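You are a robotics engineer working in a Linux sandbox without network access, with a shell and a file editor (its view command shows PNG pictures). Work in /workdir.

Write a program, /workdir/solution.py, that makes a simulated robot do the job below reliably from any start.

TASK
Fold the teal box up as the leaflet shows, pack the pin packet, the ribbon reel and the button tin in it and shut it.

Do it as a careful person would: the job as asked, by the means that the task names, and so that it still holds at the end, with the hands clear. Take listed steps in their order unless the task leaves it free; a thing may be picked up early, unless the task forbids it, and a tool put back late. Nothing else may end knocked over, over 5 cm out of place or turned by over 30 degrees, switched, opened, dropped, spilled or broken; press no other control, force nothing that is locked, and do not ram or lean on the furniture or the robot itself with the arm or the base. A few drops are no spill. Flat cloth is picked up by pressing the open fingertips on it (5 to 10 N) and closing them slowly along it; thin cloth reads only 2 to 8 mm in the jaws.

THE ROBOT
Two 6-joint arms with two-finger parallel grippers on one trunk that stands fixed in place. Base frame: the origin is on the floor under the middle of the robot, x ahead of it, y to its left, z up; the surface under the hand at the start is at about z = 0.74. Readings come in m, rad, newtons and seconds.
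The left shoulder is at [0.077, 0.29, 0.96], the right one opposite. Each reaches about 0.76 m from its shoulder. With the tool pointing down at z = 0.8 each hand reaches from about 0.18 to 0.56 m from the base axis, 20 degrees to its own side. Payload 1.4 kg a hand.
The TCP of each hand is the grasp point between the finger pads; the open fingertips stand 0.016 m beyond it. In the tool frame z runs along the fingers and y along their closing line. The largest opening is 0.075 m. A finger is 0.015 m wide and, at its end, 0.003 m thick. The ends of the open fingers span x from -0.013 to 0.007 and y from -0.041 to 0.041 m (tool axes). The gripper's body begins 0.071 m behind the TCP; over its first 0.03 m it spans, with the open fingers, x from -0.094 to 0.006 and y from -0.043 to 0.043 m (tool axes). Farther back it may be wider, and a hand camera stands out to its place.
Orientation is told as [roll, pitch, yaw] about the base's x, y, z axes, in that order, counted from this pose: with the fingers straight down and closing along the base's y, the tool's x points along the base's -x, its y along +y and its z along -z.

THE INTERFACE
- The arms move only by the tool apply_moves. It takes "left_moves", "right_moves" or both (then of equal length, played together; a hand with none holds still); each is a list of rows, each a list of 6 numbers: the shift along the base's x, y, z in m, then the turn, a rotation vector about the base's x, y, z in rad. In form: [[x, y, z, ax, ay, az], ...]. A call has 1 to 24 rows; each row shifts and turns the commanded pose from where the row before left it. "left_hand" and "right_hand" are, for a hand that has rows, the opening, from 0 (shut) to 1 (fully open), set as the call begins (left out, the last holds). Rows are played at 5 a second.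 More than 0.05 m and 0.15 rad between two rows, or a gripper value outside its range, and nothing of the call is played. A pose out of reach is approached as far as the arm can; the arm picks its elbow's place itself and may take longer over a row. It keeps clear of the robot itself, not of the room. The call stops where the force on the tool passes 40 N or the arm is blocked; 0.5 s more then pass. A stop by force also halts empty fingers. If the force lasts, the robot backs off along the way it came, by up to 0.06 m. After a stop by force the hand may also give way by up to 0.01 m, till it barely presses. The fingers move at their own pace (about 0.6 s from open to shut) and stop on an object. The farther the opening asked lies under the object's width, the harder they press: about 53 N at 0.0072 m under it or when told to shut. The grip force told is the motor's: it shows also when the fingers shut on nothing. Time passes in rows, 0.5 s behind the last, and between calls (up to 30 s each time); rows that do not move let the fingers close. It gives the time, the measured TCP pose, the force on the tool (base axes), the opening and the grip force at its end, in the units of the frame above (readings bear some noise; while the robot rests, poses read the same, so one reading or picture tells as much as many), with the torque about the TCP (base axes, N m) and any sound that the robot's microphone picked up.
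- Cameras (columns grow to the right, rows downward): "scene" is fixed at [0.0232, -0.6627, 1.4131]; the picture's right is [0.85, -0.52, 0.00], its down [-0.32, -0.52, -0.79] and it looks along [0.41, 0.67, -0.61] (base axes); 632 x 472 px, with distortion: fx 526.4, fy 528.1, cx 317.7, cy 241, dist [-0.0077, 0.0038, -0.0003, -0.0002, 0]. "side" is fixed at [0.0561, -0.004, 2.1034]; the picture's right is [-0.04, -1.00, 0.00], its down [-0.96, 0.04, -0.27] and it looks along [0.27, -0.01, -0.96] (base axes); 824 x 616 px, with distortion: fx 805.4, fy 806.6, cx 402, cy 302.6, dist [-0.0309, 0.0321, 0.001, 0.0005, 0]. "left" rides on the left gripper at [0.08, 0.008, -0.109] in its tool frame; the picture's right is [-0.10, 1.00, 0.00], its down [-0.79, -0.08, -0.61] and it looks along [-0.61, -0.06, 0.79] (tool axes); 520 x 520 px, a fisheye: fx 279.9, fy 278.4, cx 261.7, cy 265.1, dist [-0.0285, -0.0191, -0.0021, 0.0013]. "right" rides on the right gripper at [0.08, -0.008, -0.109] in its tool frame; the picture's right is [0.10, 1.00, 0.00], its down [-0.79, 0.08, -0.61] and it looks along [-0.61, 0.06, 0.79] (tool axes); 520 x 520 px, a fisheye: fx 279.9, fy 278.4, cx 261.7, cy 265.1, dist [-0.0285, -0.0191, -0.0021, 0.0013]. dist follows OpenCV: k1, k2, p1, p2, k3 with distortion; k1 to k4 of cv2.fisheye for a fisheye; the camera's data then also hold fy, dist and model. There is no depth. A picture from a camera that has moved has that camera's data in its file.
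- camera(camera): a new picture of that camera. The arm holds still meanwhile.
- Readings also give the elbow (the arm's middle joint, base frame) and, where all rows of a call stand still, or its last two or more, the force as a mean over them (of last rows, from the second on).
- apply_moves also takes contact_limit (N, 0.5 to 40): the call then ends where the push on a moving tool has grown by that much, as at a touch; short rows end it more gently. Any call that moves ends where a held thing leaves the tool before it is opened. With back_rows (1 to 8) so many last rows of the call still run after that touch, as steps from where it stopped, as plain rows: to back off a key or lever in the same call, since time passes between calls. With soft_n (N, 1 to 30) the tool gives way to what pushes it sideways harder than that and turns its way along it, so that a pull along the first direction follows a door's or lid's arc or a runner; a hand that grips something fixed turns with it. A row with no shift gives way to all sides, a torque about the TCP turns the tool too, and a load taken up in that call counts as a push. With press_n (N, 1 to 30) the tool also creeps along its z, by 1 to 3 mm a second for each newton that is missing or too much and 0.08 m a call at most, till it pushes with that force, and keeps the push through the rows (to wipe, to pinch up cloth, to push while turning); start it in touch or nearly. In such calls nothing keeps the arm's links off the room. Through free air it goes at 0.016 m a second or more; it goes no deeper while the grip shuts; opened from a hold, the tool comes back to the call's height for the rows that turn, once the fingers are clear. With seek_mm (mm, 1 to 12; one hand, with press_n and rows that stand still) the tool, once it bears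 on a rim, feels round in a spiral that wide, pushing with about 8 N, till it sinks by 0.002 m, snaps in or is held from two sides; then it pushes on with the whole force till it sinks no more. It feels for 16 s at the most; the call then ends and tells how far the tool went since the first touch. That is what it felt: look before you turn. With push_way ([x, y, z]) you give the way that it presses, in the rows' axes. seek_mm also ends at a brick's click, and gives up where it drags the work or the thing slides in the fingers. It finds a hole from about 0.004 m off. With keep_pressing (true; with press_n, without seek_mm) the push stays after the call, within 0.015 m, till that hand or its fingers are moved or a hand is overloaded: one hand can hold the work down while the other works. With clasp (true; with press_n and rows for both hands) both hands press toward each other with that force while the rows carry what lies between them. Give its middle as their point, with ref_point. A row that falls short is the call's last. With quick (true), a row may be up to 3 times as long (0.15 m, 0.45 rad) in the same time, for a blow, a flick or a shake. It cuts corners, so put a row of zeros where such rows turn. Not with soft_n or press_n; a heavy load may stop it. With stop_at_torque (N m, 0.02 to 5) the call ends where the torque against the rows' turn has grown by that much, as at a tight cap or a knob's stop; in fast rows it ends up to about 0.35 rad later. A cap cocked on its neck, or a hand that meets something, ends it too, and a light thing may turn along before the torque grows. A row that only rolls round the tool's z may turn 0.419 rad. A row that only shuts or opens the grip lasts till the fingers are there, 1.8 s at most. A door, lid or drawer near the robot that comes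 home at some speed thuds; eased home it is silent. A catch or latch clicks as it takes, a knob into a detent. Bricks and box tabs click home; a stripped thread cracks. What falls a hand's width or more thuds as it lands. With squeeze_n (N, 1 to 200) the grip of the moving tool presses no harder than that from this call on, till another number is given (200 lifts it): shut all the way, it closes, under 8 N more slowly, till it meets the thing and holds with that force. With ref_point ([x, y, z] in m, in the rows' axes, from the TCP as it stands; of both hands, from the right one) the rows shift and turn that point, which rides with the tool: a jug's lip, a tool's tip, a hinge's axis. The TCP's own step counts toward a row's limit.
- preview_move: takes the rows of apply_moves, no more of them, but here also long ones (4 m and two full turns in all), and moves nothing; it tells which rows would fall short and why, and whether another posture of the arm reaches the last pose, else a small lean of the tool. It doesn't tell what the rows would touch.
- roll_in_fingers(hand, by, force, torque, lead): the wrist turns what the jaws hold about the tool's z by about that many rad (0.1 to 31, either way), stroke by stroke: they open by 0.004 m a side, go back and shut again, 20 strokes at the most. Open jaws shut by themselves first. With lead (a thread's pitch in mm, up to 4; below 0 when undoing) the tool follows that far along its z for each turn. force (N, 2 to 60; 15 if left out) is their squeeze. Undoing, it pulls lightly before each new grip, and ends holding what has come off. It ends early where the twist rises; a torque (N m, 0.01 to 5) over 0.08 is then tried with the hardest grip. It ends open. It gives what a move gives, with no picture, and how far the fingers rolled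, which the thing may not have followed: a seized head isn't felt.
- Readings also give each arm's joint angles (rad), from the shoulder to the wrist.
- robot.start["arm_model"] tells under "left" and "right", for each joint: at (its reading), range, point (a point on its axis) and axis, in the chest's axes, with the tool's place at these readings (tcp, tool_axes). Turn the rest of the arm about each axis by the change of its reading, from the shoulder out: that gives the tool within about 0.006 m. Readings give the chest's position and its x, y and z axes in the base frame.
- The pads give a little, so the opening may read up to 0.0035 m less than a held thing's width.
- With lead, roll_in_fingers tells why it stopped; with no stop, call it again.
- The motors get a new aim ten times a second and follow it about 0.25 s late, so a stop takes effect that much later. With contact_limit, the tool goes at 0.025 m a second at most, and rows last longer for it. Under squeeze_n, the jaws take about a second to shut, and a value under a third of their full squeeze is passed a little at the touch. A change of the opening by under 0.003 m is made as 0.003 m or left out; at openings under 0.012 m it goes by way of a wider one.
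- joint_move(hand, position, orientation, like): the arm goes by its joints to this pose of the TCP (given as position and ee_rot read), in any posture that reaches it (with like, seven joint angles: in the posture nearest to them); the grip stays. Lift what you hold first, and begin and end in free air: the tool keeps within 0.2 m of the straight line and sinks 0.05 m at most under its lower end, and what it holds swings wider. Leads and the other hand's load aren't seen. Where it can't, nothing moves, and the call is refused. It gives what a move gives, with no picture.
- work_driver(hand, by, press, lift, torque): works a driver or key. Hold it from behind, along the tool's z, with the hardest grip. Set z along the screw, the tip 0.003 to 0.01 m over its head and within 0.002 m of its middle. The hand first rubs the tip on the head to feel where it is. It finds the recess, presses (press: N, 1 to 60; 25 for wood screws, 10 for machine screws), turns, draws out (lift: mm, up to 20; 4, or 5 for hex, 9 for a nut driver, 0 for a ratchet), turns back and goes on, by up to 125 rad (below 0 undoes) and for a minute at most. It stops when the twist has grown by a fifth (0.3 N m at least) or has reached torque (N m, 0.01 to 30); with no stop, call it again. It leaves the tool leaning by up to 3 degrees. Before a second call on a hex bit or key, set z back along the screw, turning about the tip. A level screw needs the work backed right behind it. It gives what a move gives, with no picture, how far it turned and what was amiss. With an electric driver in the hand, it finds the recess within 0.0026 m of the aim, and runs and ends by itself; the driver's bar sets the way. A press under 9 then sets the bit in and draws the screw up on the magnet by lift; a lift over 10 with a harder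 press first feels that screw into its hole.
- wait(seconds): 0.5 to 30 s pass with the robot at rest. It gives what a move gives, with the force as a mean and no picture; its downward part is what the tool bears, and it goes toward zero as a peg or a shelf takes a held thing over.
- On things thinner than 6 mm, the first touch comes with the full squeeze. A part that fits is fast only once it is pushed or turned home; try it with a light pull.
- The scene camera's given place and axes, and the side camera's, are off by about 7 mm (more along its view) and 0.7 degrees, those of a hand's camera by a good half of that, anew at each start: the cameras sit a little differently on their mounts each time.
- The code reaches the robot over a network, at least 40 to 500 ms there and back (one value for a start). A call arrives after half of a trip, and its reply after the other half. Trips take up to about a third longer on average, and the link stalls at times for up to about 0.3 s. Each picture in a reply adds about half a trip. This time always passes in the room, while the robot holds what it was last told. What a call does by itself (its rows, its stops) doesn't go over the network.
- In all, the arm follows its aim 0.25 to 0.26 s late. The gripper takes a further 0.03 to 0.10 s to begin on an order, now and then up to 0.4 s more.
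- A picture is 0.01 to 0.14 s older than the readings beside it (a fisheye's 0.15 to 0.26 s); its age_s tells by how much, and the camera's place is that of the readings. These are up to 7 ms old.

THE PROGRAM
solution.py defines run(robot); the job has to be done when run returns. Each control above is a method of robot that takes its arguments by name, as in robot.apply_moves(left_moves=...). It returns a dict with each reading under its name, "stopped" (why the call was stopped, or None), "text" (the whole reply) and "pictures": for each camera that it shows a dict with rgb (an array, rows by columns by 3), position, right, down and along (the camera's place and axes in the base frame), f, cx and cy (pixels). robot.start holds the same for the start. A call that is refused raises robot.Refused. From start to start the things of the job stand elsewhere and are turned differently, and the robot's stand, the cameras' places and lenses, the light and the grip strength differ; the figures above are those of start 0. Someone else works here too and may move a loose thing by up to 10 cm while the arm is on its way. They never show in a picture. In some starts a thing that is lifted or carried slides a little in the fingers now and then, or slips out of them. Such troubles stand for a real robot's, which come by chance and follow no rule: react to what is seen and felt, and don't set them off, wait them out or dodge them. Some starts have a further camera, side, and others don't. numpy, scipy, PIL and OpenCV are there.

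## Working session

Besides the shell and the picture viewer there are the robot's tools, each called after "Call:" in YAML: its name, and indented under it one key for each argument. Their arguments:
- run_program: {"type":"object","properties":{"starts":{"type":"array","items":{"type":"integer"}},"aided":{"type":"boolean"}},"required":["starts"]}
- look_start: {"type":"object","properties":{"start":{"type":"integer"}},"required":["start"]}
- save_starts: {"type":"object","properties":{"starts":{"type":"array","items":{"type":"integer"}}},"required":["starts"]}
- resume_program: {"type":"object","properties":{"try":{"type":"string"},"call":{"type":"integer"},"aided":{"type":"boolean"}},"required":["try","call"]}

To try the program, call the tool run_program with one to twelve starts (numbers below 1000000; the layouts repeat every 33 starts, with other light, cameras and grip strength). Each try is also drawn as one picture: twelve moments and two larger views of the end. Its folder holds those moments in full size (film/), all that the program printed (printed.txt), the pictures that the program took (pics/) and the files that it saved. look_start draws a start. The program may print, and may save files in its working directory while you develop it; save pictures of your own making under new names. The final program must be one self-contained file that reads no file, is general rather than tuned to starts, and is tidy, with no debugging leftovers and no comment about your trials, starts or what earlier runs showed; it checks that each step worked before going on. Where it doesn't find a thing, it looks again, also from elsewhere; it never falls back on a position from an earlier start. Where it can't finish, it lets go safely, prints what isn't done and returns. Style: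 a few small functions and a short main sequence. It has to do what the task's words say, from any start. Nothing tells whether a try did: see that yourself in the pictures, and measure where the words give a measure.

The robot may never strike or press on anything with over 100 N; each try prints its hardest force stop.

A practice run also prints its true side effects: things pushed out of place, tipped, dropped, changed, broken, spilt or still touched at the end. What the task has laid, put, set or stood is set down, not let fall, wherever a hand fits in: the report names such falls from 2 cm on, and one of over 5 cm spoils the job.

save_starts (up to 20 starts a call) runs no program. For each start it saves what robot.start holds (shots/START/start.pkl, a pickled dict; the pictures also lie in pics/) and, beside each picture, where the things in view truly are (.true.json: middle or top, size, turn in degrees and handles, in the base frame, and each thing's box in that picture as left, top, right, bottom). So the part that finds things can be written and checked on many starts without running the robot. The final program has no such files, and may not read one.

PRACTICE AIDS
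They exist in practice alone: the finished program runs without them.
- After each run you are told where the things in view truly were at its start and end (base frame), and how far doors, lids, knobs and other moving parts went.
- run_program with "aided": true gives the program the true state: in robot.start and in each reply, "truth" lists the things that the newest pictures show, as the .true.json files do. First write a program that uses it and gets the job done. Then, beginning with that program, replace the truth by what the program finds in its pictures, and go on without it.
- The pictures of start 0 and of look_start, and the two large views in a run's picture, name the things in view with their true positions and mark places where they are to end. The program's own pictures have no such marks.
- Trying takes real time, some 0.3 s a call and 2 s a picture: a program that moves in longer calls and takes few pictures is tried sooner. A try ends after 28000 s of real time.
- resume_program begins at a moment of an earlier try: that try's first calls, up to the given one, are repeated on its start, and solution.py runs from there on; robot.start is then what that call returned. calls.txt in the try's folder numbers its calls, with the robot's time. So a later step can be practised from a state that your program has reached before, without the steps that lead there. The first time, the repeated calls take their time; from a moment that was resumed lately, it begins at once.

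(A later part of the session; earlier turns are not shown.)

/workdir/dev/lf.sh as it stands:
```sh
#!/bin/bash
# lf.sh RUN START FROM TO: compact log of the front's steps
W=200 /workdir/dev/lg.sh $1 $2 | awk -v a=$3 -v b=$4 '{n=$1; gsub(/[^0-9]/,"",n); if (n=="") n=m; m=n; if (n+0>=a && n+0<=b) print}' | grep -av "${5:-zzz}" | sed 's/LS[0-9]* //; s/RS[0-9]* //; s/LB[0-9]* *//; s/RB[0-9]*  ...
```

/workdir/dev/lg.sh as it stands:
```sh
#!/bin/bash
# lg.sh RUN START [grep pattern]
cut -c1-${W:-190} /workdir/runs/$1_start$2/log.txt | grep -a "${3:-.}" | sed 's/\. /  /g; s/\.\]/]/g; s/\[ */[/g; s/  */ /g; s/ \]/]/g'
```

```bash
cd /workdir; dev/lf.sh 076 20 0 400 ' stroke ' | cut -c1-170 | head -120
```

```text
L248 t565 r s0.82 [378 -354 -17] d[3.3 7.1 0.2] Rim13 In18 | In18/31 Rim13/2
 m251 level [-16 -128 1] [-0 2 1] g74 f[1 1 11] -361 Rim2 In31 
 m252 close_in [-16 -129 -0] [-0 1 -1] g74 f[-1 1 14] -361 Rim2 In31 
 m253 close_in [-16 -125 -1] [-0 -3 -2] g67 f[1 -5 22] -361 In33 
 m254 erect_rim [-17 -117 1] [-1 -8 -1] g54 f[0 -6 24] -361 Rim8 In54 
 m255 erect_rim [-16 -111 2] [-0 6 -3] g26 f[1 0 22] -361 Rim46 In54 
 m256 erect_rim [-16 -108 3] [-0 -3 -3] g24 f[1 -5 25] -361 Rim64 In47 
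 m257 erect_rim [-16 -104 5] [-0 -4 -4] g19 f[-5 -9 26] -361 Rim86 In47 
L261 t596 r s0.77 [379 -354 -17] d[3.6 7.2 0.1] Rim39 In46 | In46/36 Rim39/49
L264 t604 r s0.86 [378 -353 -17] d[3.4 7.6 0.1] Rim39 In46 | In46/36 Rim39/49
 m268 close_in [-16 -97 1] [-0 0 -1] g75 f[0 -2 16] -361 Rim49 In36 
 m269 close_in [-16 -90 1] [-0 -0 -1] g63 f[-1 -4 23] -361 Rim60 In36 
 m270 lift_front [-17 -80 15] [-1 -2 -1] g54 f[-1 -5 29] -361 F44 Rim81 In35 
L274 t623 r s0.89 [378 -354 -17] d[3.3 7.4 0.1] F21 Rim38 In42 | In42/33 Rim38/49
 m277 close_in [-18 -90 1] [-2 2 -0] g75 f[1 -1 16] -361 F18 Rim49 In33 
 m278 close_in [-18 -84 1] [-2 0 -1] g65 f[1 -5 21] -361 F17 Rim66 In33 
 m279 lift_front [-18 -76 12] [-2 -3 0] g56 f[1 -5 27] -361 F58 Rim58 In33 
L283 t646 r s0.86 [378 -354 -17] d[3.2 7.2 0.2] F29 Rim38 In43 | In43/33 Rim38/49
 m287 close_in [-18 -88 1] [-2 -0 -0] g74 f[1 1 16] -361 F27 Rim49 In33 
 m288 close_in [-17 -81 1] [-1 -0 -1] g63 f[1 -4 20] -361 F30 Rim55 In33 
 m289 lift_front [-17 -71 8] [-1 2 -3] g47 f[-1 -5 27] -361 F75 Rim49 In33 
L293 t668 r s0.88 [378 -354 -17] d[2.9 7.3 0.2] F42 Rim38 In44 | In44/33 Rim38/49
L298 t679 r s0.89 [378 -353 -17] d[2.9 7.5 0.3] F42 Rim38 In44 | In44/33 Rim38/49
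 m299 roll_front [-1 -81 55] [-1 0 -2] g75 f[-1 -0 1] -361 F40 Rim49 In33 
 m300 roll_front [-2 -81 27] [-2 1 0] g75 f[1 -1 1] -361 F40 Rim49 In33 
 m301 insist [0 -70 24] [0 -7 -1] g75 f[1 -6 2] -361 F42 Rim49 In33 
 m302 insist [0 -58 33] [0 -5 2] g75 f[-0 -4 2] -361 F61 Rim49 In33 
 m303 insist [-0 -44 34] [-0 1 1] g75 f[-0 -3 1] -361 F82 Rim49 In33 
 m304 insist [0 -37 34] [0 2 0] g75 f[-1 -5 0] -361 F91 Rim48 In33 
 m305 insist [-1 -51 57] [-1 -2 -6] g75 f[-2 -2 2] -361 F85 Rim48 In33 
 m306 insist [-1 -55 54] [-1 -0 -5] g62 f[-2 -2 0] -361 F88 Rim48 In33 
 m307 insist [-1 -57 50] [-1 1 -4] g50 f[1 -5 -0] -361 F91 Rim48 In33 
 m308 insist [-0 -58 44] [-0 1 -1] g38 f[1 -3 -0] -361 F91 Rim55 In38 
 m309 insist [0 -60 38] [0 -1 -3] g34 f[2 -2 1] -361 F91 Rim63 In44 RF96
 m310 insist [1 -61 35] [1 -1 1] g31 f[2 -2 2] -361 F91 Rim66 In50 
[311] stopped in row 2 (right hand): the held thing left the tool; the commanded pose is now the measured one
 m312 take_stop l tip[9 278 4] [-2 1 -4] g75 f[1 -0 9] -361 F90 Rim76 In55 
 m312 insist [-0 -63 29] [0 -0 0] g28 f[-1 -1 2] -361 F90 Rim76 In55 
 TROUBLE a move was cut short: out of reach
 m313 let_go [-0 -63 29] [-0 -0 0] g75 f[-1 -0 -0] -361 F55 Rim49 In36 
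 m314 let_go [1 -66 52] [1 -0 -2] g75 f[0 1 -1] -361 F52 Rim49 In36 
 m315 let_go [5 -66 99] [5 -1 -0] g75 f[-1 0 -1] -361 F52 Rim49 In36 
L316 t710 r s0.90 [379 -354 -17] d[3.7 7 0.3] F54 Rim41 In46 | In46/36 Rim41/49
 m317 roll_front [-1 -73 53] [-1 1 -2] g75 f[1 1 1] -361 F52 Rim49 In36 
 m319 roll_front [-1 -74 24] [-1 -0 -1] g75 f[-0 0 1] -361 F52 Rim49 In36 
 m320 insist [-3 -58 27] [-3 0 -2] g75 f[2 -2 1] -361 F61 Rim49 In36 
 m321 insist [-2 -50 29] [-2 0 -3] g75 f[0 -2 -0] -361 F73 Rim49 In36 
 m322 insist [-2 -41 31] [-2 2 -2] g75 f[-0 -2 0] -361 F85 Rim49 In36 
 m323 insist [-2 -38 32] [-2 1 -2] g75 f[-1 -3 -0] -361 F88 Rim49 In36 
 m324 insist [-2 -49 63] [-2 -0 1] g75 f[-2 -2 1] -361 F86 Rim49 In36 
 m325 insist [-2 -53 58] [-2 1 -1] g62 f[-2 -1 -0] -361 F90 Rim49 In36 
 m326 insist [-2 -56 54] [-2 2 0] g50 f[1 -5 1] -361 F91 Rim48 In36 
 m327 insist [-1 -57 44] [-1 2 1] g37 f[0 -3 -0] -361 F91 Rim56 In39 
 m328 insist [0 -59 39] [0 -0 -1] g34 f[0 -1 1] -361 F90 Rim62 In43 
 m329 insist [1 -61 34] [1 -2 -0] g31 f[1 -1 2] -361 F88 Rim68 In52 
 m330 insist [1 -63 27] [1 -1 -1] g27 f[0 -1 4] -361 F87 Rim79 In58 
 m332 take_stop l tip[9 279 4] [-2 1 -4] g75 f[1 -1 10] -361 F90 Rim85 In67 
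 m332 insist [1 -67 26] [-0 -0 0] g20 f[-1 -2 1] -361 F90 Rim85 In67 
 TROUBLE a move was cut short: out of reach
 m333 let_go [0 -67 27] [-1 1 0] g75 f[-2 0 -0] -361 F52 Rim49 In36 
 m334 let_go [2 -68 49] [2 -0 -2] g75 f[0 -0 -0] -361 F52 Rim49 In36 
 m335 let_go [5 -69 96] [4 -1 -0] g75 f[-0 0 0] -361 F52 Rim49 In36 
L336 t748 r s0.90 [379 -354 -17] d[3.5 6.8 0.3] F55 Rim40 In46 | In46/36 Rim40/49
 m337 roll_front [-2 -72 54] [-2 1 -1] g75 f[-1 0 1] -361 F52 Rim49 In36 
 m339 roll_front [-2 -71 24] [-2 2 -0] g75 f[1 -0 1] -361 F52 Rim49 In36 
 m340 insist [-3 -57 25] [-3 1 -4] g75 f[2 -3 0] -361 F63 Rim49 In36 
 m341 insist [-3 -48 29] [-3 2 -3] g75 f[0 -2 0] -361 F76 Rim49 In36 
 m342 insist [-2 -41 31] [-2 2 -2] g75 f[-1 -2 0] -361 F85 Rim49 In36 
 m343 insist [-2 -38 32] [-2 1 -1] g75 f[-0 -3 -0] -361 F89 Rim49 In36 
 m344 insist [-2 -49 63] [-2 0 1] g75 f[-2 -2 0] -361 F85 Rim49 In36 
 m345 insist [-2 -53 61] [-2 1 2] g62 f[-2 -1 1] -361 F89 Rim49 In36 
 m346 insist [0 -55 55] [0 3 2] g52 f[1 -3 0] -361 F89 Rim49 In36 
 m347 insist [1 -58 43] [1 1 -1] g36 f[0 -2 -0] -361 F90 Rim58 In40 
 m348 insist [2 -60 39] [2 -1 -1] g33 f[1 -2 1] -361 F89 Rim63 In43 
 m349 insist [2 -60 34] [2 -0 0] g34 f[1 -1 3] -361 F89 Rim67 In49 
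 m350 insist [1 -64 30] [1 -2 1] g26 f[-0 -1 6] -361 F87 Rim76 In58 
 m352 take_stop l tip[8 279 4] [-2 1 -4] g75 f[1 -0 10] -361 F91 Rim87 In67 
 m352 insist [1 -67 24] [0 0 0] g20 f[-0 -0 1] -361 F91 Rim87 In67 
 TROUBLE a move was cut short: out of reach
 m353 let_go [1 -65 24] [-1 2 0] g75 f[-0 -0 0] -361 F53 Rim50 In36 
 m354 let_go [3 -64 47] [2 3 -2] g75 f[1 -0 0] -361 F53 Rim50 In36 
 m355 let_go [7 -63 95] [6 3 1] g75 f[0 -0 -0] -361 F52 Rim50 In36 
L356 t785 r s0.93 [380 -354 -17] d[4.4 6.9 0.4] F55 Rim40 In46 | In46/36 Rim40/50
mark few: call 356 t785
```

```bash
cd /workdir; wc -l src/*.py; cat src/h_fold.py
```

```text
   92 src/a_base.py
  262 src/b_arm.py
   78 src/c_cam.py
   90 src/d_box.py
  202 src/e_see.py
   60 src/f_goods.py
  159 src/g_job.py
  445 src/h_fold.py
  252 src/i_lid.py
 1640 total


# ---------------------------------------------------------------- moving and holding the box

FOLDING, PACKING = (380, -350, -17), (400, -165, -180)     # the box's places for the two halves of the job
TURNING = np.array([435.0, -295.0, 0])                     # where its middle is while it is turned round


def survey(job):
    """Find the box and the goods, and learn the arms' errors on the way."""
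    job.lookout("left", 0)
    job.find_box("right")
    job.lookout("right", 1)
    job.look("right")
    job.park("right")
    find_goods(job)
    job.park("left")


def find_goods(job):
    arm, scores = job.arms["left"], dict.fromkeys(SIZES, 0.6)
    for index in range(len(LOOKOUTS["left"])):
        job.lookout("left", index)
        job.look("left")
        for name in SIZES:
            score, place = see_thing(name, job.picture, arm.where() @ arm.mount, np.array([470, 100, TABLE + 16]), 300)
            if score > scores[name]:
                scores[name], job.goods[name] = score, place
        if index and len(job.goods) == len(SIZES):
            return
    raise Trouble("not all the goods are to be seen")


def clear_of_tray(job, place):
    """A place for the box, swung round the right arm's base till it keeps off the tray."""
    base, goods = job.arms["right"].base, np.array([thing[:2, 3] for thing in job.goods.values()])
    for angle in range(0, -16, -1):
        box = job.box.moved(np.r_[carry(about(base, spin(Z, angle)), np.r_[place[:2], 0])[:2], place[2] + angle])
        if np.linalg.norm(outline_points(box)[:, None, :2] - goods, axis=-1).min() > 110:
            break
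    return box


def way_to(box, goal):
    """Boxes along the way to a goal; a wide turn is made where there is room for it."""
    ends = [np.r_[carry(end.frame(), MIDDLE)[:2], end.place[2]] for end in (box, goal)]
    if abs(ends[1][2] - ends[0][2]) > 30:
        spot = np.array([TURNING[0], min(TURNING[1], ends[1][1])])
        ends[1:1] = [np.r_[spot, ends[0][2] + share * (ends[1][2] - ends[0][2])] for share in (0.15, 0.8)]
    marks = [mark for a, b in zip(ends, ends[1:])
             for mark in np.linspace(a, b, 2 + int(np.abs((b - a) / [20, 20, 7]).max()))[1:]]
    return [box] + [centred(box, mark, mark[2]) for mark in marks]


def wall_grip(box, name, along, flip):
    if name == "front":
        return box.frame() @ hand_at(np.array([along, -73.2, 22]), -Z, Y * flip)
    wall = box.bent({name: np.clip(box.angles[name], 80, 96)}).panels()[name]
    return wall @ hand_at(np.array([along, 22, 0]), -Y, Z * flip)


def drag(job, goal):
    """Take the box by a wall and bring it as far toward a goal as that grip allows."""
    def reachable(*grip):
        tools = []
        for box in way_to(job.box, goal):
            tool = wall_grip(box, *grip)
            if job.room("right", [tool, raised(tool, 50)]) < 0.04:
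                break
            tools.append(tool)
        return tools

    walls = [name for name in ("front", *SIDES) if job.box.angles[name] > 38]
    grip = max(((name, along, flip) for along in (0, -25, 25) for name in walls for flip in (1, -1)),
               key=lambda grip: len(reachable(*grip)))
    if len(reachable(*grip)) < 2:
        raise Trouble("the box is out of reach")
    job.hover("right", raised(wall_grip(job.box, *grip), 50), gap=OPEN)
    tools, boxes = reachable(*grip) or [wall_grip(job.box, *grip)], way_to(job.box, goal)
    job.move("right", tools[0], gap=45, speed=12)
    if not 1 < job.grip("right", 0) < 14:
        raise Trouble("the wall is not between the fingers")
    job.move("right", *[raised(tool, 3) for tool in tools], tools[-1], speed=25, rest=1)
    job.box = boxes[len(tools) - 1]
    job.grip("right", 45)
    job.move("right", raised(tools[-1], 55), gap=OPEN, rest=1, free=True)


def bring(job, place):
    goal = clear_of_tray(job, place)
    if distance(job.box.frame(), goal.frame()) > 22:
        job.park("left")
    if not job.repeat(lambda: drag(job, goal), lambda: distance(job.box.frame(), goal.frame()) < 22, 6):
        raise Trouble("the box could not be brought into reach")


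def hold_down(job, spot, gap=OPEN):
    """Press the left hand's two fingertips on a spot, given in the box's frame, and leave them there."""
    arm, corner = job.arms["left"], np.array([6, 0, 16.0])
    goods = np.array([np.r_[thing[:3, 3] - 25 * Z, 45] for thing in job.goods.values()])

    def tool(lean, twist):
        point = carry(job.box.frame(), spot)
        return leaning(point, arm.base - point, lean, corner, twist)

    def step():
        square = (heading(job.box.frame()[:3, 1]) - heading(arm.base - carry(job.box.frame(), spot)) + 90) % 180 - 90
        options = [(lean, np.clip(square, -most, most)) for lean in (45, 41, 37) for most in (50, 40, 30, 20, 10, 0)]
        option = job.choose("left", [option for option in options if arm.room([tool(*option)], goods) > 0] or options,
                            lambda *option: [tool(*option), raised(tool(*option), 65)])
        job.hover("left", raised(tool(*option), 65), gap=OPEN)
        job.move("left", tool(*option), pushing(tool(*option), -11.5 * Z, corner), gap=gap, speed=12, rest=1)
        if abs(carry(arm.where(), corner)[2] - TABLE - spot[2]) > 9:
            raise Trouble("the left hand has met something")
        job.seen_from = "left"

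    job.park("right")
    if not job.repeat(step, lambda: arm.load[2] < -10 and job.seen_from == "left", 4, "left"):
        raise Trouble("the box could not be held down")


# ---------------------------------------------------------------- creasing

ROLL = 31.0


class Clamp:
    """The right hand astride a crease: one finger pins the card inside it, the other one lifts the panel."""

    def __init__(self, box, name, along, flip):
        self.name, self.line, self.flip = name, box.hinge(name) @ pose(along * X), flip
        self.width, self.angle = free_edge(box, name)
        self.edge = self.width * cos(self.angle)
        self.inside = min({"rim": 34, "front": 36}.get(name, 50), 68 - self.edge)

    def at(self, gap, roll, height=0.0, down=0.0, outer=0.0, inward=0.0):
        """Roll lifts the outer finger. The hand presses down and inward (N); the outer fingertip takes outer of it."""
        rotation = spin(X, roll) @ np.c_[np.cross(Y * self.flip, -Z), Y * self.flip, -Z]
        pin = TIP - self.flip * (gap + 2.7) / 2 * Y
        tool = self.line @ pose(np.array([0, -self.inside - 1.35, height + CARD / 2]) - rotation @ pin, rotation)
        return pushing(tool, -down * Z - inward * self.line[:3, 1], pin, -self.line[:3, 0] * outer * gap * cos(roll))

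    def floor(self):
        return self.inside + {"rim": 22, "front": 34}.get(self.name, 4)

    def route(self):
        return [self.at(OPEN, -2, 60), self.at(OPEN, -2), self.at(50, ROLL, down=27)]

    def follow(self, arm):
        """Go on from where the pin finger has got to."""
        pin = carry(inverse(self.line) @ arm.where(), TIP - self.flip * (arm.gap + 2.7) / 2 * Y)
        shift = pin[1] + self.inside + 1.35
        self.line = self.line @ pose(shift * Y)
        return shift


def free_edge(box, name):
    """How far from its crease, and at what angle, the edge lies by which a panel is lifted."""
    frames = box.panels()
    points = ([carry(frames["inner"], (0, 39.9, 0)), carry(frames["inner"], (0, 0, -2))] if name in ROLLED
              else [carry(frames[name], (0, OUTLINES[name][:, 1].max(), 0))])
    _, out, up = max(carry(inverse(box.hinge(name)), points), key=lambda point: point[1])
    return np.hypot(out, up), heading((out, up))


def lifting_way(width, inside, angle, limit):
    """Rows of (panel's angle, roll, gap) in which the outer pad keeps its hold on the rising edge."""
    above_tip, way = max(0, width * sin(angle) - 1), []
    for now in np.arange(angle, limit):
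        edge = np.array([inside + width * cos(now) + 1.35 * sin(now), width * sin(now) - 1.35 * cos(now) - 1.35])
        roll = heading(edge) - np.degrees(np.arcsin(min(1, above_tip / np.linalg.norm(edge))))
        if roll > ROLL or now > 86 + roll:
            break
        row = np.array([now, roll, np.sqrt(max(edge @ edge - above_tip ** 2, 1))])
        if len(way) > 1 and np.abs((row - way[-2])[1:] / [4, 2.2]).max() < 1:
            way.pop()
        way.append(row)
    return way


def clamp_options(name):
    if name in ROLLED:
        return [(-16 * flip, flip) for flip in (1, -1)]
    middle = {"left wing": 10, "right wing": -10}.get(name, 0)
    return [(middle + shift, flip) for shift in ((0, -20, 20, -40, 40) if name in SIDES else (0, -15, 15))
            for flip in (1, -1)]


def level(job, clamp):
    """Stand both fingertips down and take from the readings what the arm's error is there."""
    arm, line = job.arms["right"], clamp.line
    for _ in range(3):
        job.move("right", clamp.at(OPEN, -2, down=16, outer=8), speed=12, rest=1)
        tool = inverse(line) @ arm.where()
        tip, skew = carry(tool, TIP), -2.06 - np.degrees(np.arcsin(tool[2, 1] * clamp.flip))
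        if abs(skew) > 8 or abs(tip[2]) > 9:
            raise Trouble("the fingertips have not come down as they should")
        arm.error = arm.solve(line @ pose(-tip[2] * Z) @ about(tip, spin(X, skew)) @ tool)[0] - arm.joints
        if abs(skew) < 1.5 and abs(tip[2]) < 3:
            return


def catch_edge(job, clamp):
    """Close the fingers till the outer one has come to rest against the edge of a low panel."""
    arm = job.arms["right"]
    job.move("right", clamp.at(OPEN, -2, down=19, outer=2.5, inward=2), speed=12)
    clamp.follow(arm)
    for attempt in range(5):
        gap = arm.gap
        job.move("right", clamp.at(gap - 3, -2, down=27 if attempt else 19, outer=2.5, inward=6 if attempt else 3),
                 gap=30, squeeze_n=17 if attempt else 11, speed=14)
        if abs(clamp.follow(arm) + arm.gap - gap) < 2 and attempt:
            break
    if arm.gap < clamp.edge + 8:
        raise Trouble("the outer finger has missed the edge")


def close_in(job, clamp):
    """Stand astride a crease and close the fingers as far as the panel lets them."""
    low = clamp.angle < 25 and clamp.name != "front"
    if low or clamp.name == "rim":
        level(job, clamp)
    if low:
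        catch_edge(job, clamp)
    else:
        job.move("right", clamp.at(OPEN, -2, down=21, outer=2.5, inward=2), speed=12)
        job.move("right", clamp.at(60, -2, down=24, inward=4), gap=clamp.floor(), squeeze_n=14, speed=6, rest=3)
        clamp.follow(job.arms["right"])


def roll_up(job, clamp, way, floor, squeeze=17):
    """Go through rows of (roll, gap, lifting force) while the fingers close to floor, and tell the last roll."""
    job.play("right", [clamp.at(gap, roll, down=27, outer=-lift, inward=5) for roll, gap, lift in way],
             floor, rest=1, squeeze_n=squeeze)
    return way[-1][0]


def lift_edge(job, clamp, peak, hold):
    """Roll the hand so that the panel rises, and tell the angle that it reaches and the hand's roll."""
    arm = job.arms["right"]
    if clamp.angle < 25 or arm.gap > 58:
        way = lifting_way(clamp.width, arm.gap - clamp.edge, clamp.angle, peak)
        rows = [(roll, gap, 6 * cos(now) * min(1, (now - clamp.angle) / 25)) for now, roll, gap in way]
        reached, roll = way[-1][0], roll_up(job, clamp, rows, way[-1][2] - 3)
    else:
        roll = ROLL if peak > 90 else 5
        reached = 90 + roll_up(job, clamp, np.linspace((0, arm.gap, 0), (roll, arm.gap, -3), 8), clamp.inside * cos(roll) - 1)
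    if peak > 90 + ROLL and clamp.angle > 25 and clamp.inside > 41 and arm.gap < clamp.inside + 8:
        press_over(job, clamp, peak, hold)
        reached = peak
    rest = max(clamp.angle, 0.66 * reached - 12)
    return {"inner": 1.1 * rest} if clamp.name == "rim" else {clamp.name: rest}, roll


def erect_rim(job, clamp):
    """Press the outer finger flat on the inner wall and lift it by its root, so that the crease below it gives."""
    arm, shut = job.arms["right"], clamp.inside + 8
    roll_up(job, clamp, np.linspace((0, arm.gap, 0), (0, shut, 2), 5), shut - 5)
    clamp.follow(arm)
    roll_up(job, clamp, np.linspace((2, arm.gap, 6), (7, arm.gap, 14), 4), shut - 12, 30)
    roll_up(job, clamp, np.linspace((7, arm.gap, 14), (14, shut - 6, 14), 5), shut - 12, 30)
    roll_up(job, clamp, np.linspace((14, arm.gap, 12), (ROLL, shut - 12, 0), 7), shut - 16, 20)
    job.wait(4)
    return {"rim": 42, "inner": 38}, ROLL


def lift_front(job, clamp):
    """Bring the front wall up by the curl at its top."""
    arm, front = job.arms["right"], job.box.angles["front"]
    roll = np.interp(front, [0, 30], [ROLL, 18])
    floor = (clamp.inside + 10) * cos(roll) + 47 * sin(roll)
    roll_up(job, clamp, np.linspace((0, arm.gap, 0), (roll, floor, 2), 8), floor - 2)
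    job.wait(2)
    return {"front": front + 12}, roll


def press_over(job, clamp, peak, hold):
    """With the outer fingertip, press a panel that is past upright further over, and keep it there a while."""
    lever = clamp.inside * sin(ROLL) + 1
    tips = [np.array([clamp.inside + lever * cos(now) + 1.35 * sin(now), lever * sin(now) - 1.35 * cos(now) - 1.35])
            for now in np.linspace(90 + ROLL, peak, 4)]
    job.move("right", *[clamp.at(np.linalg.norm(tip), heading(tip), down=26, outer=outer, inward=7)
                        for tip, outer in zip(tips, (3, 7, 9, 9))],
             gap=np.linalg.norm(tips[-1]), squeeze_n=14, speed=8, rest=2)
    job.wait(hold)
    clamp.follow(job.arms["right"])
    job.move("right", clamp.at(job.arms["right"].gap, ROLL, down=14), speed=25)


def stroke(job, name, bend, *how):
    """Stand astride a crease, bend its panel on as far as one grip takes it, and let go."""
    arm = job.arms["right"]
    option = job.choose("right", clamp_options(name), lambda *option: Clamp(job.box, name, *option).route())
    job.hover("right", Clamp(job.box, name, *option).route()[0][0], gap=OPEN)
    clamp = Clamp(job.box, name, *option)
    job.unsure = ROLLED if name in ROLLED else [name]
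    aside = pose(max(0, clamp.inside + clamp.edge - 59) * clamp.line[:3, 1])
    job.move("right", aside @ clamp.at(OPEN, -2, 55)[0], aside @ clamp.at(OPEN, -2, 12)[0], clamp.at(OPEN, -2, 12),
             speed=20, gap=OPEN, rest=1, free=True)
    job.settle("right", 3.5)
    job.move("right", clamp.at(OPEN, -2, -1), speed=7)
    close_in(job, clamp)
    expected, roll = bend(job, clamp, *how)
    job.box = job.box.bent(expected)
    clamp.follow(arm)
    job.move("right", clamp.at(0.7 * arm.gap + 0.3 * OPEN, 0.9 * roll, down=12), clamp.at(OPEN, 0.6 * roll, down=10),
             clamp.at(OPEN, 5, down=6), clamp.at(OPEN, 5), gap=OPEN, squeeze_n=200, speed=25)
    job.move("right", clamp.at(OPEN, -2, 60), speed=20, rest=1, free=True)


def crease_up(job, name, enough, peak=154, hold=12):
    """Crease a panel, stroke by stroke, till it stands by itself at enough degrees."""
    job.repeat(lambda: stroke(job, name, lift_edge, peak, hold), lambda: job.box.angles[name] >= enough, 7)
    if job.box.angles[name] < enough - 10:
        raise Trouble(f"the {name} does not stay folded")


def fold_sides(job):
    """Raise one side where the blank lies, take the blank by it to the right hand, and raise the other."""
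    def ease(name):
        routes = [Clamp(job.box, name, *option).route() for option in clamp_options(name)]
        return max(10 * min(job.room("right", route), 0.05) + job.arms["right"].bending(*route[-1])[1] for route in routes)

    first, second = sorted(SIDES, key=ease, reverse=True)
    crease_up(job, first, 50)
    bring(job, FOLDING)
    hold_down(job, (10, 276, 3))
    crease_up(job, second, 81)
    crease_up(job, first, 81)


# ---------------------------------------------------------------- ears and front wall

def ear_grip(box, name, angle, flip, lean, twist=0.0):
    """The hand that pinches an ear from above, leaning toward its root, and twists it inward with twist (N mm)."""
    ear = box.bent({PANELS[name][0]: 89, name: angle}).panels()[name]
    down = -np.sign(ear[2, 0]) * X
    tool = ear @ hand_at(3 * down + 42 * Y, cos(lean) * down + sin(lean) * Y, Z * flip)
    return pushing(tool, np.zeros(3), torque=twist * ear[:3, 0])


def bend_ear(job, name):
    def arc(first, last, grip, twist=0.0):
        return [ear_grip(job.box, name, angle, *grip, twist) for angle in np.linspace(first, last, 9)]

    start = max(job.box.angles[name], 14)
    top, *grip = job.choose("right", [(top, flip, lean) for top in (155, 150, 145, 135) for lean in (0, -12, 12)
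                                      for flip in (1, -1)], lambda top, *grip: arc(start, top, grip))
    job.hover("right", raised(ear_grip(job.box, name, start, *grip)[0], 55), gap=OPEN)
    tool, job.unsure = ear_grip(job.box, name, start, *grip)[0], [name]
    job.move("right", raised(tool, 40), tool, speed=12)
    if not 1 < job.grip("right", 0) < 5:
        raise Trouble("the ear is not between the fingers")
    job.move("right", *arc(start, top, grip, 230), speed=25, rest=1)
    job.wait(12 if "front" in name else 5)
    job.move("right", *arc(top, 0.59 * top, grip, 20), speed=25)
    job.box = job.box.bent({name: 0.58 * top})
    job.grip("right", 25)
    job.move("right", raised(job.arms["right"].goal(), 35))
    job.move("right", raised(job.arms["right"].goal(), 22), gap=OPEN, rest=1, free=True)


def fold_ears(job):
    for name, enough in (("right back ear", 76), ("left back ear", 76), ("right front ear", 84), ("left front ear", 84)):
        if not job.repeat(lambda: bend_ear(job, name), lambda: job.box.angles[name] >= enough, 3):
            if job.box.angles[name] < enough - 10:
                raise Trouble(f"the {name} does not stay folded")


def astride(box, flip, tip, lean, gap, inward=0.0, down=0.0):
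    """A hand astride the front wall, with its outer fingertip at (y, z) of the box and leaning out to the front."""
    rotation, frame, outer = spin(X, lean), box.frame(), TIP - flip * gap / 2 * Y
    tool = frame @ hand_at(np.r_[0.0, tip], rotation @ -Z, rotation @ Y * flip, outer)
    return pushing(tool, inward * frame[:3, 1] - down * Z), gap


def curl_of(box):
    return box.angles["rim"] + box.angles["inner"]


def rolling_way(box, flip):
    """The outer finger pushes the front wall upright; the inner one goes round the inner wall and folds it down."""
    def point(name, local, **angles):
        return carry(Box(np.zeros(3), box.angles).bent(angles).panels()[name], local)[1:] - (0, TABLE)

    def push(front, force, off=0.0):
        y, z = min(point("inner", (0, 0, -2), front=front), point("front", (0, 43, -CARD / 2), front=front), key=lambda p: p[0])
        return astride(box, flip, (y - off, np.clip(z - 11, 12, 36)), 0, OPEN, force, min(force, 2.5))

    def fold(curl, height, inward, down):
        rim = np.interp(curl, [first, 180], [box.angles["rim"], 80])
        tip = np.array([-75.5, height])
        span = point("inner", (0, 28, -CARD / 2), front=92, rim=rim, inner=curl - rim) - tip
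        return astride(box, flip, tip, heading(span), np.linalg.norm(span), inward, down)

    front, first = box.angles["front"], min(curl_of(box), 140)
    way = [push(front, 0, off=8)]
    way += [push(front + share * (92 - front), 1.5 + 1.5 * share) for share in (0.3, 0.6, 0.85, 1)]
    way += [astride(box, flip, (-75.5, 36), lean, gap, 4, 2.5) for lean, gap in ((45, OPEN), (48, 62), (46, 50))]
    return way + [fold(*row) for row in [(first, 36, 2.5, 2.5), (100, 36, 1.5, 4), (115, 32, 1.5, 5.5), (130, 27, 2, 6), (150, 23, 2.5, 6)]
                  if row[0] >= first]


def roll_front(job):
    """Roll the front wall over the ears, pinch both walls, and wipe the inner one down till its tabs click home."""
    def at(height, gap, inward=0.0, down=0.0, inner=-68.5):
        return astride(job.box, flip, (inner - gap, height), 0, gap, inward, down)[0]

    flip, = job.choose("right", [(1,), (-1,)], lambda flip: [stop for stop, _ in rolling_way(job.box, flip)])
    job.hover("right", raised(rolling_way(job.box, flip)[0][0][0], 70), gap=OPEN, over=85)
    ((start, _), _), *way = rolling_way(job.box, flip)
    job.unsure, clicks = ROLLED, job.clicks
    job.move("right", raised(start, 65), raised(start, 30), squeeze_n=25, rest=1, free=True)
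    job.settle("right")
    job.move("right", start, speed=10)
    job.box = job.box.bent({"front": 50, "rim": 38, "inner": 55})
    job.insist("right", way)
    job.move("right", at(19, 10, 3, 5), gap=0, squeeze_n=50, speed=4, rest=3)
    if job.clicks == clicks and job.arms["right"].gap < 15:
        job.move("right", at(19, 10, -12, 5), speed=12)
        job.move("right", at(19, 19, -13, 5), gap=19, rest=1)
        for down in (14, 22):
            if job.clicks == clicks:
                job.move("right", at(17, 19, -13, down), speed=8, rest=1)
    if job.clicks > clicks:
        job.box = job.box.bent({"front": 89, "rim": 81, "inner": 99})
    job.move("right", at(20, 30, inner=-58), gap=30, squeeze_n=200, speed=25)
    job.move("right", at(22, OPEN, inner=-28), gap=OPEN)
    job.move("right", at(95, OPEN, inner=-28), rest=1, free=True)


def fold_front(job):
    """Crease the inner wall, the wall's top and the front wall till a finger can push it, and roll it in."""
    def step():
        if job.box.angles["front"] < 8 and curl_of(job.box) < 31:
            stroke(job, "rim", lift_edge, 170, 0)
        elif job.box.angles["front"] < 8 and curl_of(job.box) < 68:
            stroke(job, "rim", erect_rim)
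        elif job.box.angles["front"] < 31:
            stroke(job, "front", lift_front)
        else:
            roll_front(job)

    if not job.repeat(step, lambda: job.box.angles["front"] > 80 and curl_of(job.box) > 160, 14):
        raise Trouble("the front wall's tabs do not catch")
```

```bash
cd /workdir; cat src/a_base.py src/b_arm.py
```

```text
import cv2
import numpy as np
from scipy.linalg import block_diag
from scipy.ndimage import map_coordinates
from scipy.optimize import least_squares
from scipy.spatial.transform import Rotation

# Lengths are in mm, hinge angles in degrees, joint angles in rad, poses are 4 x 4 matrices.
HANDS = ("left", "right")
TABLE, TABLE_FAR = 740.0, 780.0
X, Y, Z = np.eye(3)
DOWN = np.diag([-1.0, 1.0, -1.0])


class Trouble(Exception):
    """A step that could not be done."""


# ---------------------------------------------------------------- geometry

def turn(vector):
    return cv2.Rodrigues(np.asarray(vector, float))[0]


def turn_of(rotation):
    return Rotation.from_matrix(rotation).as_rotvec()


def spin(axis, degrees):
    return turn(np.asarray(axis, float) * np.radians(degrees))


def pose(position=(0, 0, 0), rotation=np.eye(3)):
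    out = np.eye(4)
    out[:3, :3], out[:3, 3] = rotation, position
    return out


def about(point, rotation):
    return pose(point - rotation @ point, rotation)


def inverse(frame):
    return pose(-frame[:3, :3].T @ frame[:3, 3], frame[:3, :3].T)


def carry(frame, points):
    return np.asarray(points, float) @ frame[:3, :3].T + frame[:3, 3]


def unit(vector):
    return np.asarray(vector, float) / np.maximum(np.linalg.norm(vector, axis=-1, keepdims=True), 1e-9)


def between(a, b, share):
    return pose(a[:3, 3] + share * (b[:3, 3] - a[:3, 3]),
                turn(share * turn_of(b[:3, :3] @ a[:3, :3].T)) @ a[:3, :3])


def step_between(a, b):
    return np.r_[b[:3, 3] - a[:3, 3], turn_of(b[:3, :3] @ a[:3, :3].T)]


def nudged(frame, step):
    return pose(frame[:3, 3] + step[:3], turn(step[3:]) @ frame[:3, :3])



def distance(a, b):
    """How far apart two poses are, in mm; a turn counts as it moves a point 150 mm out."""
    step = step_between(a, b)
    return max(np.linalg.norm(step[:3]), 150 * np.linalg.norm(step[3:]))


def raised(tool, height):
    return pose(height * Z) @ tool


def drawn_back(tool, length):
    return tool @ pose(-length * Z)


def sin(degrees):
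    return np.sin(np.radians(degrees))


def cos(degrees):
    return np.cos(np.radians(degrees))


def heading(vector):
    return np.degrees(np.arctan2(vector[1], vector[0]))

# ---------------------------------------------------------------- arms

LIMITS = np.array([[-2.5, -1.536, 0.035, -1.536, -1.536, -2.059], [2.5, 2.059, 3.054, 1.536, 1.536, 2.059]])
AXES = np.array([Z, Y, Y, Y, X, Z])
LINKS = np.array([(20, 0, 0), (0, 0, 264), (-60, 0, 245), (0, 0, 74), (0, 0, 0), (44, 0, 166.3)])
STIFFNESS = 1000 * np.array([80.0, 80, 80, 10, 10, 10])   # N mm / rad
FRICTION = np.array([7.0, 21, 16, 15, 16, 15]) / 1000     # rad that a joint trails its command
OPEN = 75.0
TIP = np.array([0, 0, 16.0])
# Balls (x, y, z, radius) round a hand, in its tool frame.
HAND_BALLS = np.array([(x, y, -78, 27) for x in (-18, -70) for y in (-38, 0, 38)] + [
    (-44, 0, -125, 40), (-44, 0, -170, 42), (35, 0, -118, 22), (80, 0, -118, 28), (-24, 0, -40, 30), (-8, 0, -12, 15)])


def pushing(tool, force, at=TIP, torque=(0, 0, 0)):
    """A stop of a route where the tool's point at pushes with a force."""
    return tool, np.r_[force, np.cross(tool[:3, :3] @ at, force) + torque]


def split(stop):
    return stop if isinstance(stop, tuple) else (stop, np.zeros(6))


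def clearance(these, those):
    return (np.linalg.norm(these[:, None, :3] - those[:, :3], axis=-1) - these[:, 3:] - those[:, 3]).min()


def hand_at(point, along, closing, at=TIP):
    """The tool pose that has its point at there, with the fingers along one way and closing along another."""
    z = unit(along)
    y = unit(closing - z * (z @ closing))
    rotation = np.c_[np.cross(y, z), y, z]
    return pose(point - rotation @ at, rotation)


class Arm:
    """Kinematics of one arm, with what is known of its friction and of its reading's error."""

    def __init__(self, name, start):
        self.name = name
        self.base = 1000 * np.array(start["chest position"]) + (60, 300 if name == "left" else -300, 0)
        self.error, self.mount = np.zeros(6), None
        self.read(start)
        self.begin_at(self.joints)

    def begin_at(self, joints):
        self.aim, self.sent, self.command = joints.copy(), joints.copy(), self.forward(joints)
        self.way, self.load, self.trail = np.zeros(6), np.zeros(6), np.array([FRICTION, -FRICTION])
        self.adrift = False

    def read(self, reply):
        rotation = Rotation.from_euler("xyz", reply[self.name + "_ee_rot"]).as_matrix() @ DOWN
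        self.joints = self.solve(pose(1000 * np.array(reply[self.name + "_position"]), rotation))[0]
        self.gap = 1000 * reply[self.name + "_finger_gap"]
        self.force = np.array(reply[self.name + "_wrist_force"])

    def chain(self, joints):
        """The point and the axis of each joint, and the tool's pose."""
        points, axes, rotation = [self.base], [], np.eye(3)
        for axis, link, angle in zip(AXES, LINKS, joints):
            axes.append(rotation @ axis)
            rotation = rotation @ turn(axis * angle)
            points.append(points[-1] + rotation @ link)
        return np.array(points[:-1]), np.array(axes), pose(points[-1], rotation)

    def forward(self, joints):
        return self.chain(joints)[2]

    def solve(self, tool):
        """Joint angles for a tool pose, and how far (rad) they keep from their limits."""
        x, y, z = carry(tool, -LINKS[5]) - self.base
        swivel = np.arctan2(y, x)
        wrist = turn(-swivel * Z) @ tool[:3, :3]
        pitch = np.arctan2(wrist[0, 2], wrist[2, 2]) % (2 * np.pi)
        out, up = np.hypot(x, y) - LINKS[0, 0] - LINKS[3, 2] * np.sin(pitch), z - LINKS[3, 2] * np.cos(pitch)
        upper, fore = np.linalg.norm(LINKS[1:3], axis=1)
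        stretch = (out ** 2 + up ** 2 - upper ** 2 - fore ** 2) / (2 * upper * fore)
        bend = np.arccos(np.clip(stretch, -1, 1))
        shoulder = np.arctan2(out, up) - np.arctan2(fore * np.sin(bend), upper + fore * np.cos(bend))
        elbow = bend - np.arctan2(LINKS[2, 0], LINKS[2, 2])
        joints = np.array([swivel, shoulder, elbow, pitch - shoulder - elbow,
                           -np.arcsin(np.clip(wrist[1, 2], -1, 1)), np.arctan2(wrist[1, 0], wrist[1, 1])])
        return joints, min((joints - LIMITS[0]).min(), (LIMITS[1] - joints).min(), 2 * (0.98 - stretch))

    def balls(self, joints):
        points, _, tool = self.chain(joints)
        return np.r_[np.c_[carry(tool, HAND_BALLS[:, :3]), HAND_BALLS[:, 3]],
                     np.c_[np.linspace(points[2], points[3], 6), [42] * 6]]

    def room(self, stops, obstacles):
        """How far (rad, or their like) a route keeps from the joints' ends, the robot's stand and some balls."""
        least = np.inf
        for stop in stops:
            joints, room = self.solve(split(stop)[0])
            balls = self.balls(joints)
            x, y, z = (balls[:, :3] - self.base).T
            stand = np.linalg.norm(np.maximum([x - 115, np.abs(balls[:, 1]) - 435, z + 48], 0), axis=0)
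            column = np.hypot(np.hypot(x, y), np.maximum(z - 80, 0)) - 65
            least = min(least, room, ((np.minimum(stand, column) - balls[:, 3]).min() - 8) / 150,
                        clearance(balls, obstacles) / 150)
        return least

    def where(self):
        return self.forward(self.joints + self.error)

    def goal(self):
        return self.forward(self.aim + self.error)

    def bending(self, tool, load):
        """How far the joints give under a load, and the share of it that the robot lets the command lead by."""
        points, axes, _ = self.chain(self.solve(tool)[0])
        levers = np.cross(axes, tool[:3, 3] - points)
        bend = (levers @ load[:3] + axes @ load[3:]) / STIFFNESS
        return bend, 1 / max(1, np.linalg.norm(bend @ axes) / 0.29, np.linalg.norm(bend @ levers) / 112)

    def missing_force(self):
        """The force at the fingertips that would bring them from where they are to their goal."""
        points, axes, tool = self.chain(self.joints + self.error)
        levers = np.cross(axes, carry(tool, TIP) - points)
        return np.linalg.solve(levers.T @ (levers / STIFFNESS[:, None]), carry(self.goal(), TIP) - carry(tool, TIP))

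    def row(self, target, load):
        """The row that brings the tool to a true pose, where it exerts load (force, torque about the TCP)."""
        aim = self.solve(target)[0] - self.error
        self.way = np.clip(self.way + (aim - self.aim) / 0.001, -1, 1)
        self.aim, self.load = aim, load
        lead = np.where(self.way > 0, self.trail[0], self.trail[1]) * np.abs(self.way)
        bend, share = self.bending(target, load)
        self.sent = np.clip(aim + lead + share * bend, LIMITS[0] + 0.01, LIMITS[1] - 0.01)
        command = self.forward(self.sent)
        step, self.command = step_between(self.command, command), command
        return step * [0.001, 0.001, 0.001, 1, 1, 1]

    def learn_friction(self, before):
        moved = self.joints - before
        for side, ran in enumerate([(moved > 0.004) & (self.way > 0.99), (moved < -0.004) & (self.way < -0.99)]):
            change = np.clip(self.sent - self.joints - self.trail[side], -0.008, 0.008)
            self.trail[side] += 0.4 * change * ran

    def line(self, stops, speed=15.0):
        """Rows along straight lines through stops, each a pose or a (pose, load); speed is in mm a row."""
        here, load, path = self.goal(), self.load, []
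        for stop in stops:
            target, push = split(stop)
            count = 1 + int(max(distance(here, target), 3 * np.linalg.norm((push - load)[:3])) / speed)
            path += [(between(here, target, k / count), load + (push - load) * k / count)
                     for k in range(1, count + 1)]
            here, load = target, push
        return path

    def swing(self, target):
        """Rows through free air that turn each joint evenly, and never sink under the lower end."""
        first, last = self.aim + self.error, self.solve(target)[0]
        floor = min(self.goal()[2, 3], target[2, 3])
        count = 2 + int(max(np.abs(last - first).max() / 0.13, np.linalg.norm((target - self.goal())[:3, 3]) / 40))
        tools = [self.forward(joints) for joints in np.linspace(first, last, count)[1:]]
        highs = [raised(tool, max(0, floor - tool[2, 3])) for tool in tools]
        return [split(high if self.solve(high)[1] > 0 else tool) for tool, high in zip(tools, highs)]


class Rig:
    """Both arms and their cameras."""

    def __init__(self, robot):
        self.robot, self.reply, self.clicks = robot, robot.start, 0
        self.arms = {name: Arm(name, robot.start) for name in HANDS}

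    def take_in(self, reply):
        self.reply, self.clicks = reply, self.clicks + ("click" in reply["text"])
        for arm in self.arms.values():
            arm.read(reply)

    def play(self, hand, path, gap=None, rest=0, free=False, **options):
        """Run a list of (pose, load), one a row; free tells that the hand touches nothing on the way."""
        arm, rows = self.arms[hand], []
        if min(arm.solve(tool)[1] for tool, _ in path) < -0.03:
            raise Trouble(f"a pose is out of the {hand} hand's reach")
        for tool, load in path:
            step = arm.row(tool, load)
            parts = 1 + int(max(np.linalg.norm(step[:3]) / 0.048, np.linalg.norm(step[3:]) / 0.145))
            rows += [(step / parts).tolist()] * parts
        rows += [[0.0] * 6] * rest
        if gap is not None:
            options[hand + "_hand"] = float(np.clip(gap / OPEN, 0, 1))
        before = arm.joints
        for first in range(0, len(rows), 24):
            self.take_in(self.robot.apply_moves(**{hand + "_moves": rows[first:first + 24]}, **options))
            if self.reply["stopped"] or "out of reach" in self.reply["text"]:
                self.take_stop(hand)
                raise Trouble("a move was cut short: " + str(self.reply["stopped"] or "out of reach"))
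        if free:
            arm.learn_friction(before)

    def take_stop(self, hand):
        """A stop ends the push of both hands; one that was holding the box down does so again."""
        arm, other = self.arms[hand], self.arms[HANDS[hand == "left"]]
        arm.begin_at(arm.joints)
        arm.adrift, load = True, other.load
        if self.reply["stopped"]:
            other.begin_at(other.joints)
            if load.any():
                self.move(other.name, (other.goal(), load), rest=1)

    def move(self, hand, *stops, speed=15.0, **options):
        self.play(hand, self.arms[hand].line(stops, speed), **options)

    def insist(self, hand, way, most=9.0):
        """Go through (stop, gap) against a load that is not well known: what one falls short by is added at the next."""
        arm, extra = self.arms[hand], np.zeros(3)
        for stop, gap in way:
            tool, load = split(stop)
            self.move(hand, (tool, load + pushing(tool, extra)[1]), gap=gap, speed=8, rest=1)
            extra += 0.5 * arm.missing_force()
            extra *= most / max(most, np.linalg.norm(extra))

    def grip(self, hand, gap, squeeze=200, rest=0):
        """Work the fingers where the hand is, and tell how far they stay apart."""
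        arm = self.arms[hand]
        self.play(hand, [(arm.goal(), arm.load)], gap, rest, squeeze_n=squeeze)
        return arm.gap

    def wait(self, seconds):
        self.take_in(self.robot.wait(seconds=seconds))

    def travel(self, hand, target, over=65, **options):
        """Go through free air to a pose, with the fingertips at least so high over the table on the way."""
        arm = self.arms[hand]
        start, end = (raised(tool, max(0, TABLE + over - carry(tool, TIP)[2])) for tool in (arm.goal(), target))
        if distance(arm.goal(), target) > 35:
            if distance(arm.goal(), start) > 8:
                self.move(hand, start, speed=25)
            self.play(hand, arm.swing(end), rest=1, free=True, **options)
        if distance(arm.goal(), target) > 0.1:
            self.move(hand, target, rest=1, free=True, **options)
        self.settle(hand)

    def settle(self, hand, within=2.0):
        """Creep in free air till the readings agree with the goal."""
        arm = self.arms[hand]
        target = arm.goal()
        if arm.adrift:
            self.realign(hand)
        for _ in range(3):
            if distance(arm.where(), target) < within:
                return
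            short, arm.aim = arm.sent - arm.joints, arm.joints.copy()
            for side, stuck in enumerate([short > arm.trail[0], short < arm.trail[1]]):
                arm.trail[side] += np.clip(short - arm.trail[side], -0.008, 0.008) * stuck
            self.move(hand, target, speed=6, rest=1, free=True)

    def realign(self, hand):
        """After a stop the robot's command is not known exactly: set it anew."""
        arm = self.arms[hand]
        tool = arm.forward(arm.aim)
        angles = Rotation.from_matrix(tool[:3, :3] @ DOWN).as_euler("xyz")
        try:
            reply = self.robot.joint_move(hand=hand, position=(tool[:3, 3] / 1000).tolist(), orientation=angles.tolist())
        except self.robot.Refused:
            return
        self.take_in(reply)
        arm.begin_at(arm.aim)
```

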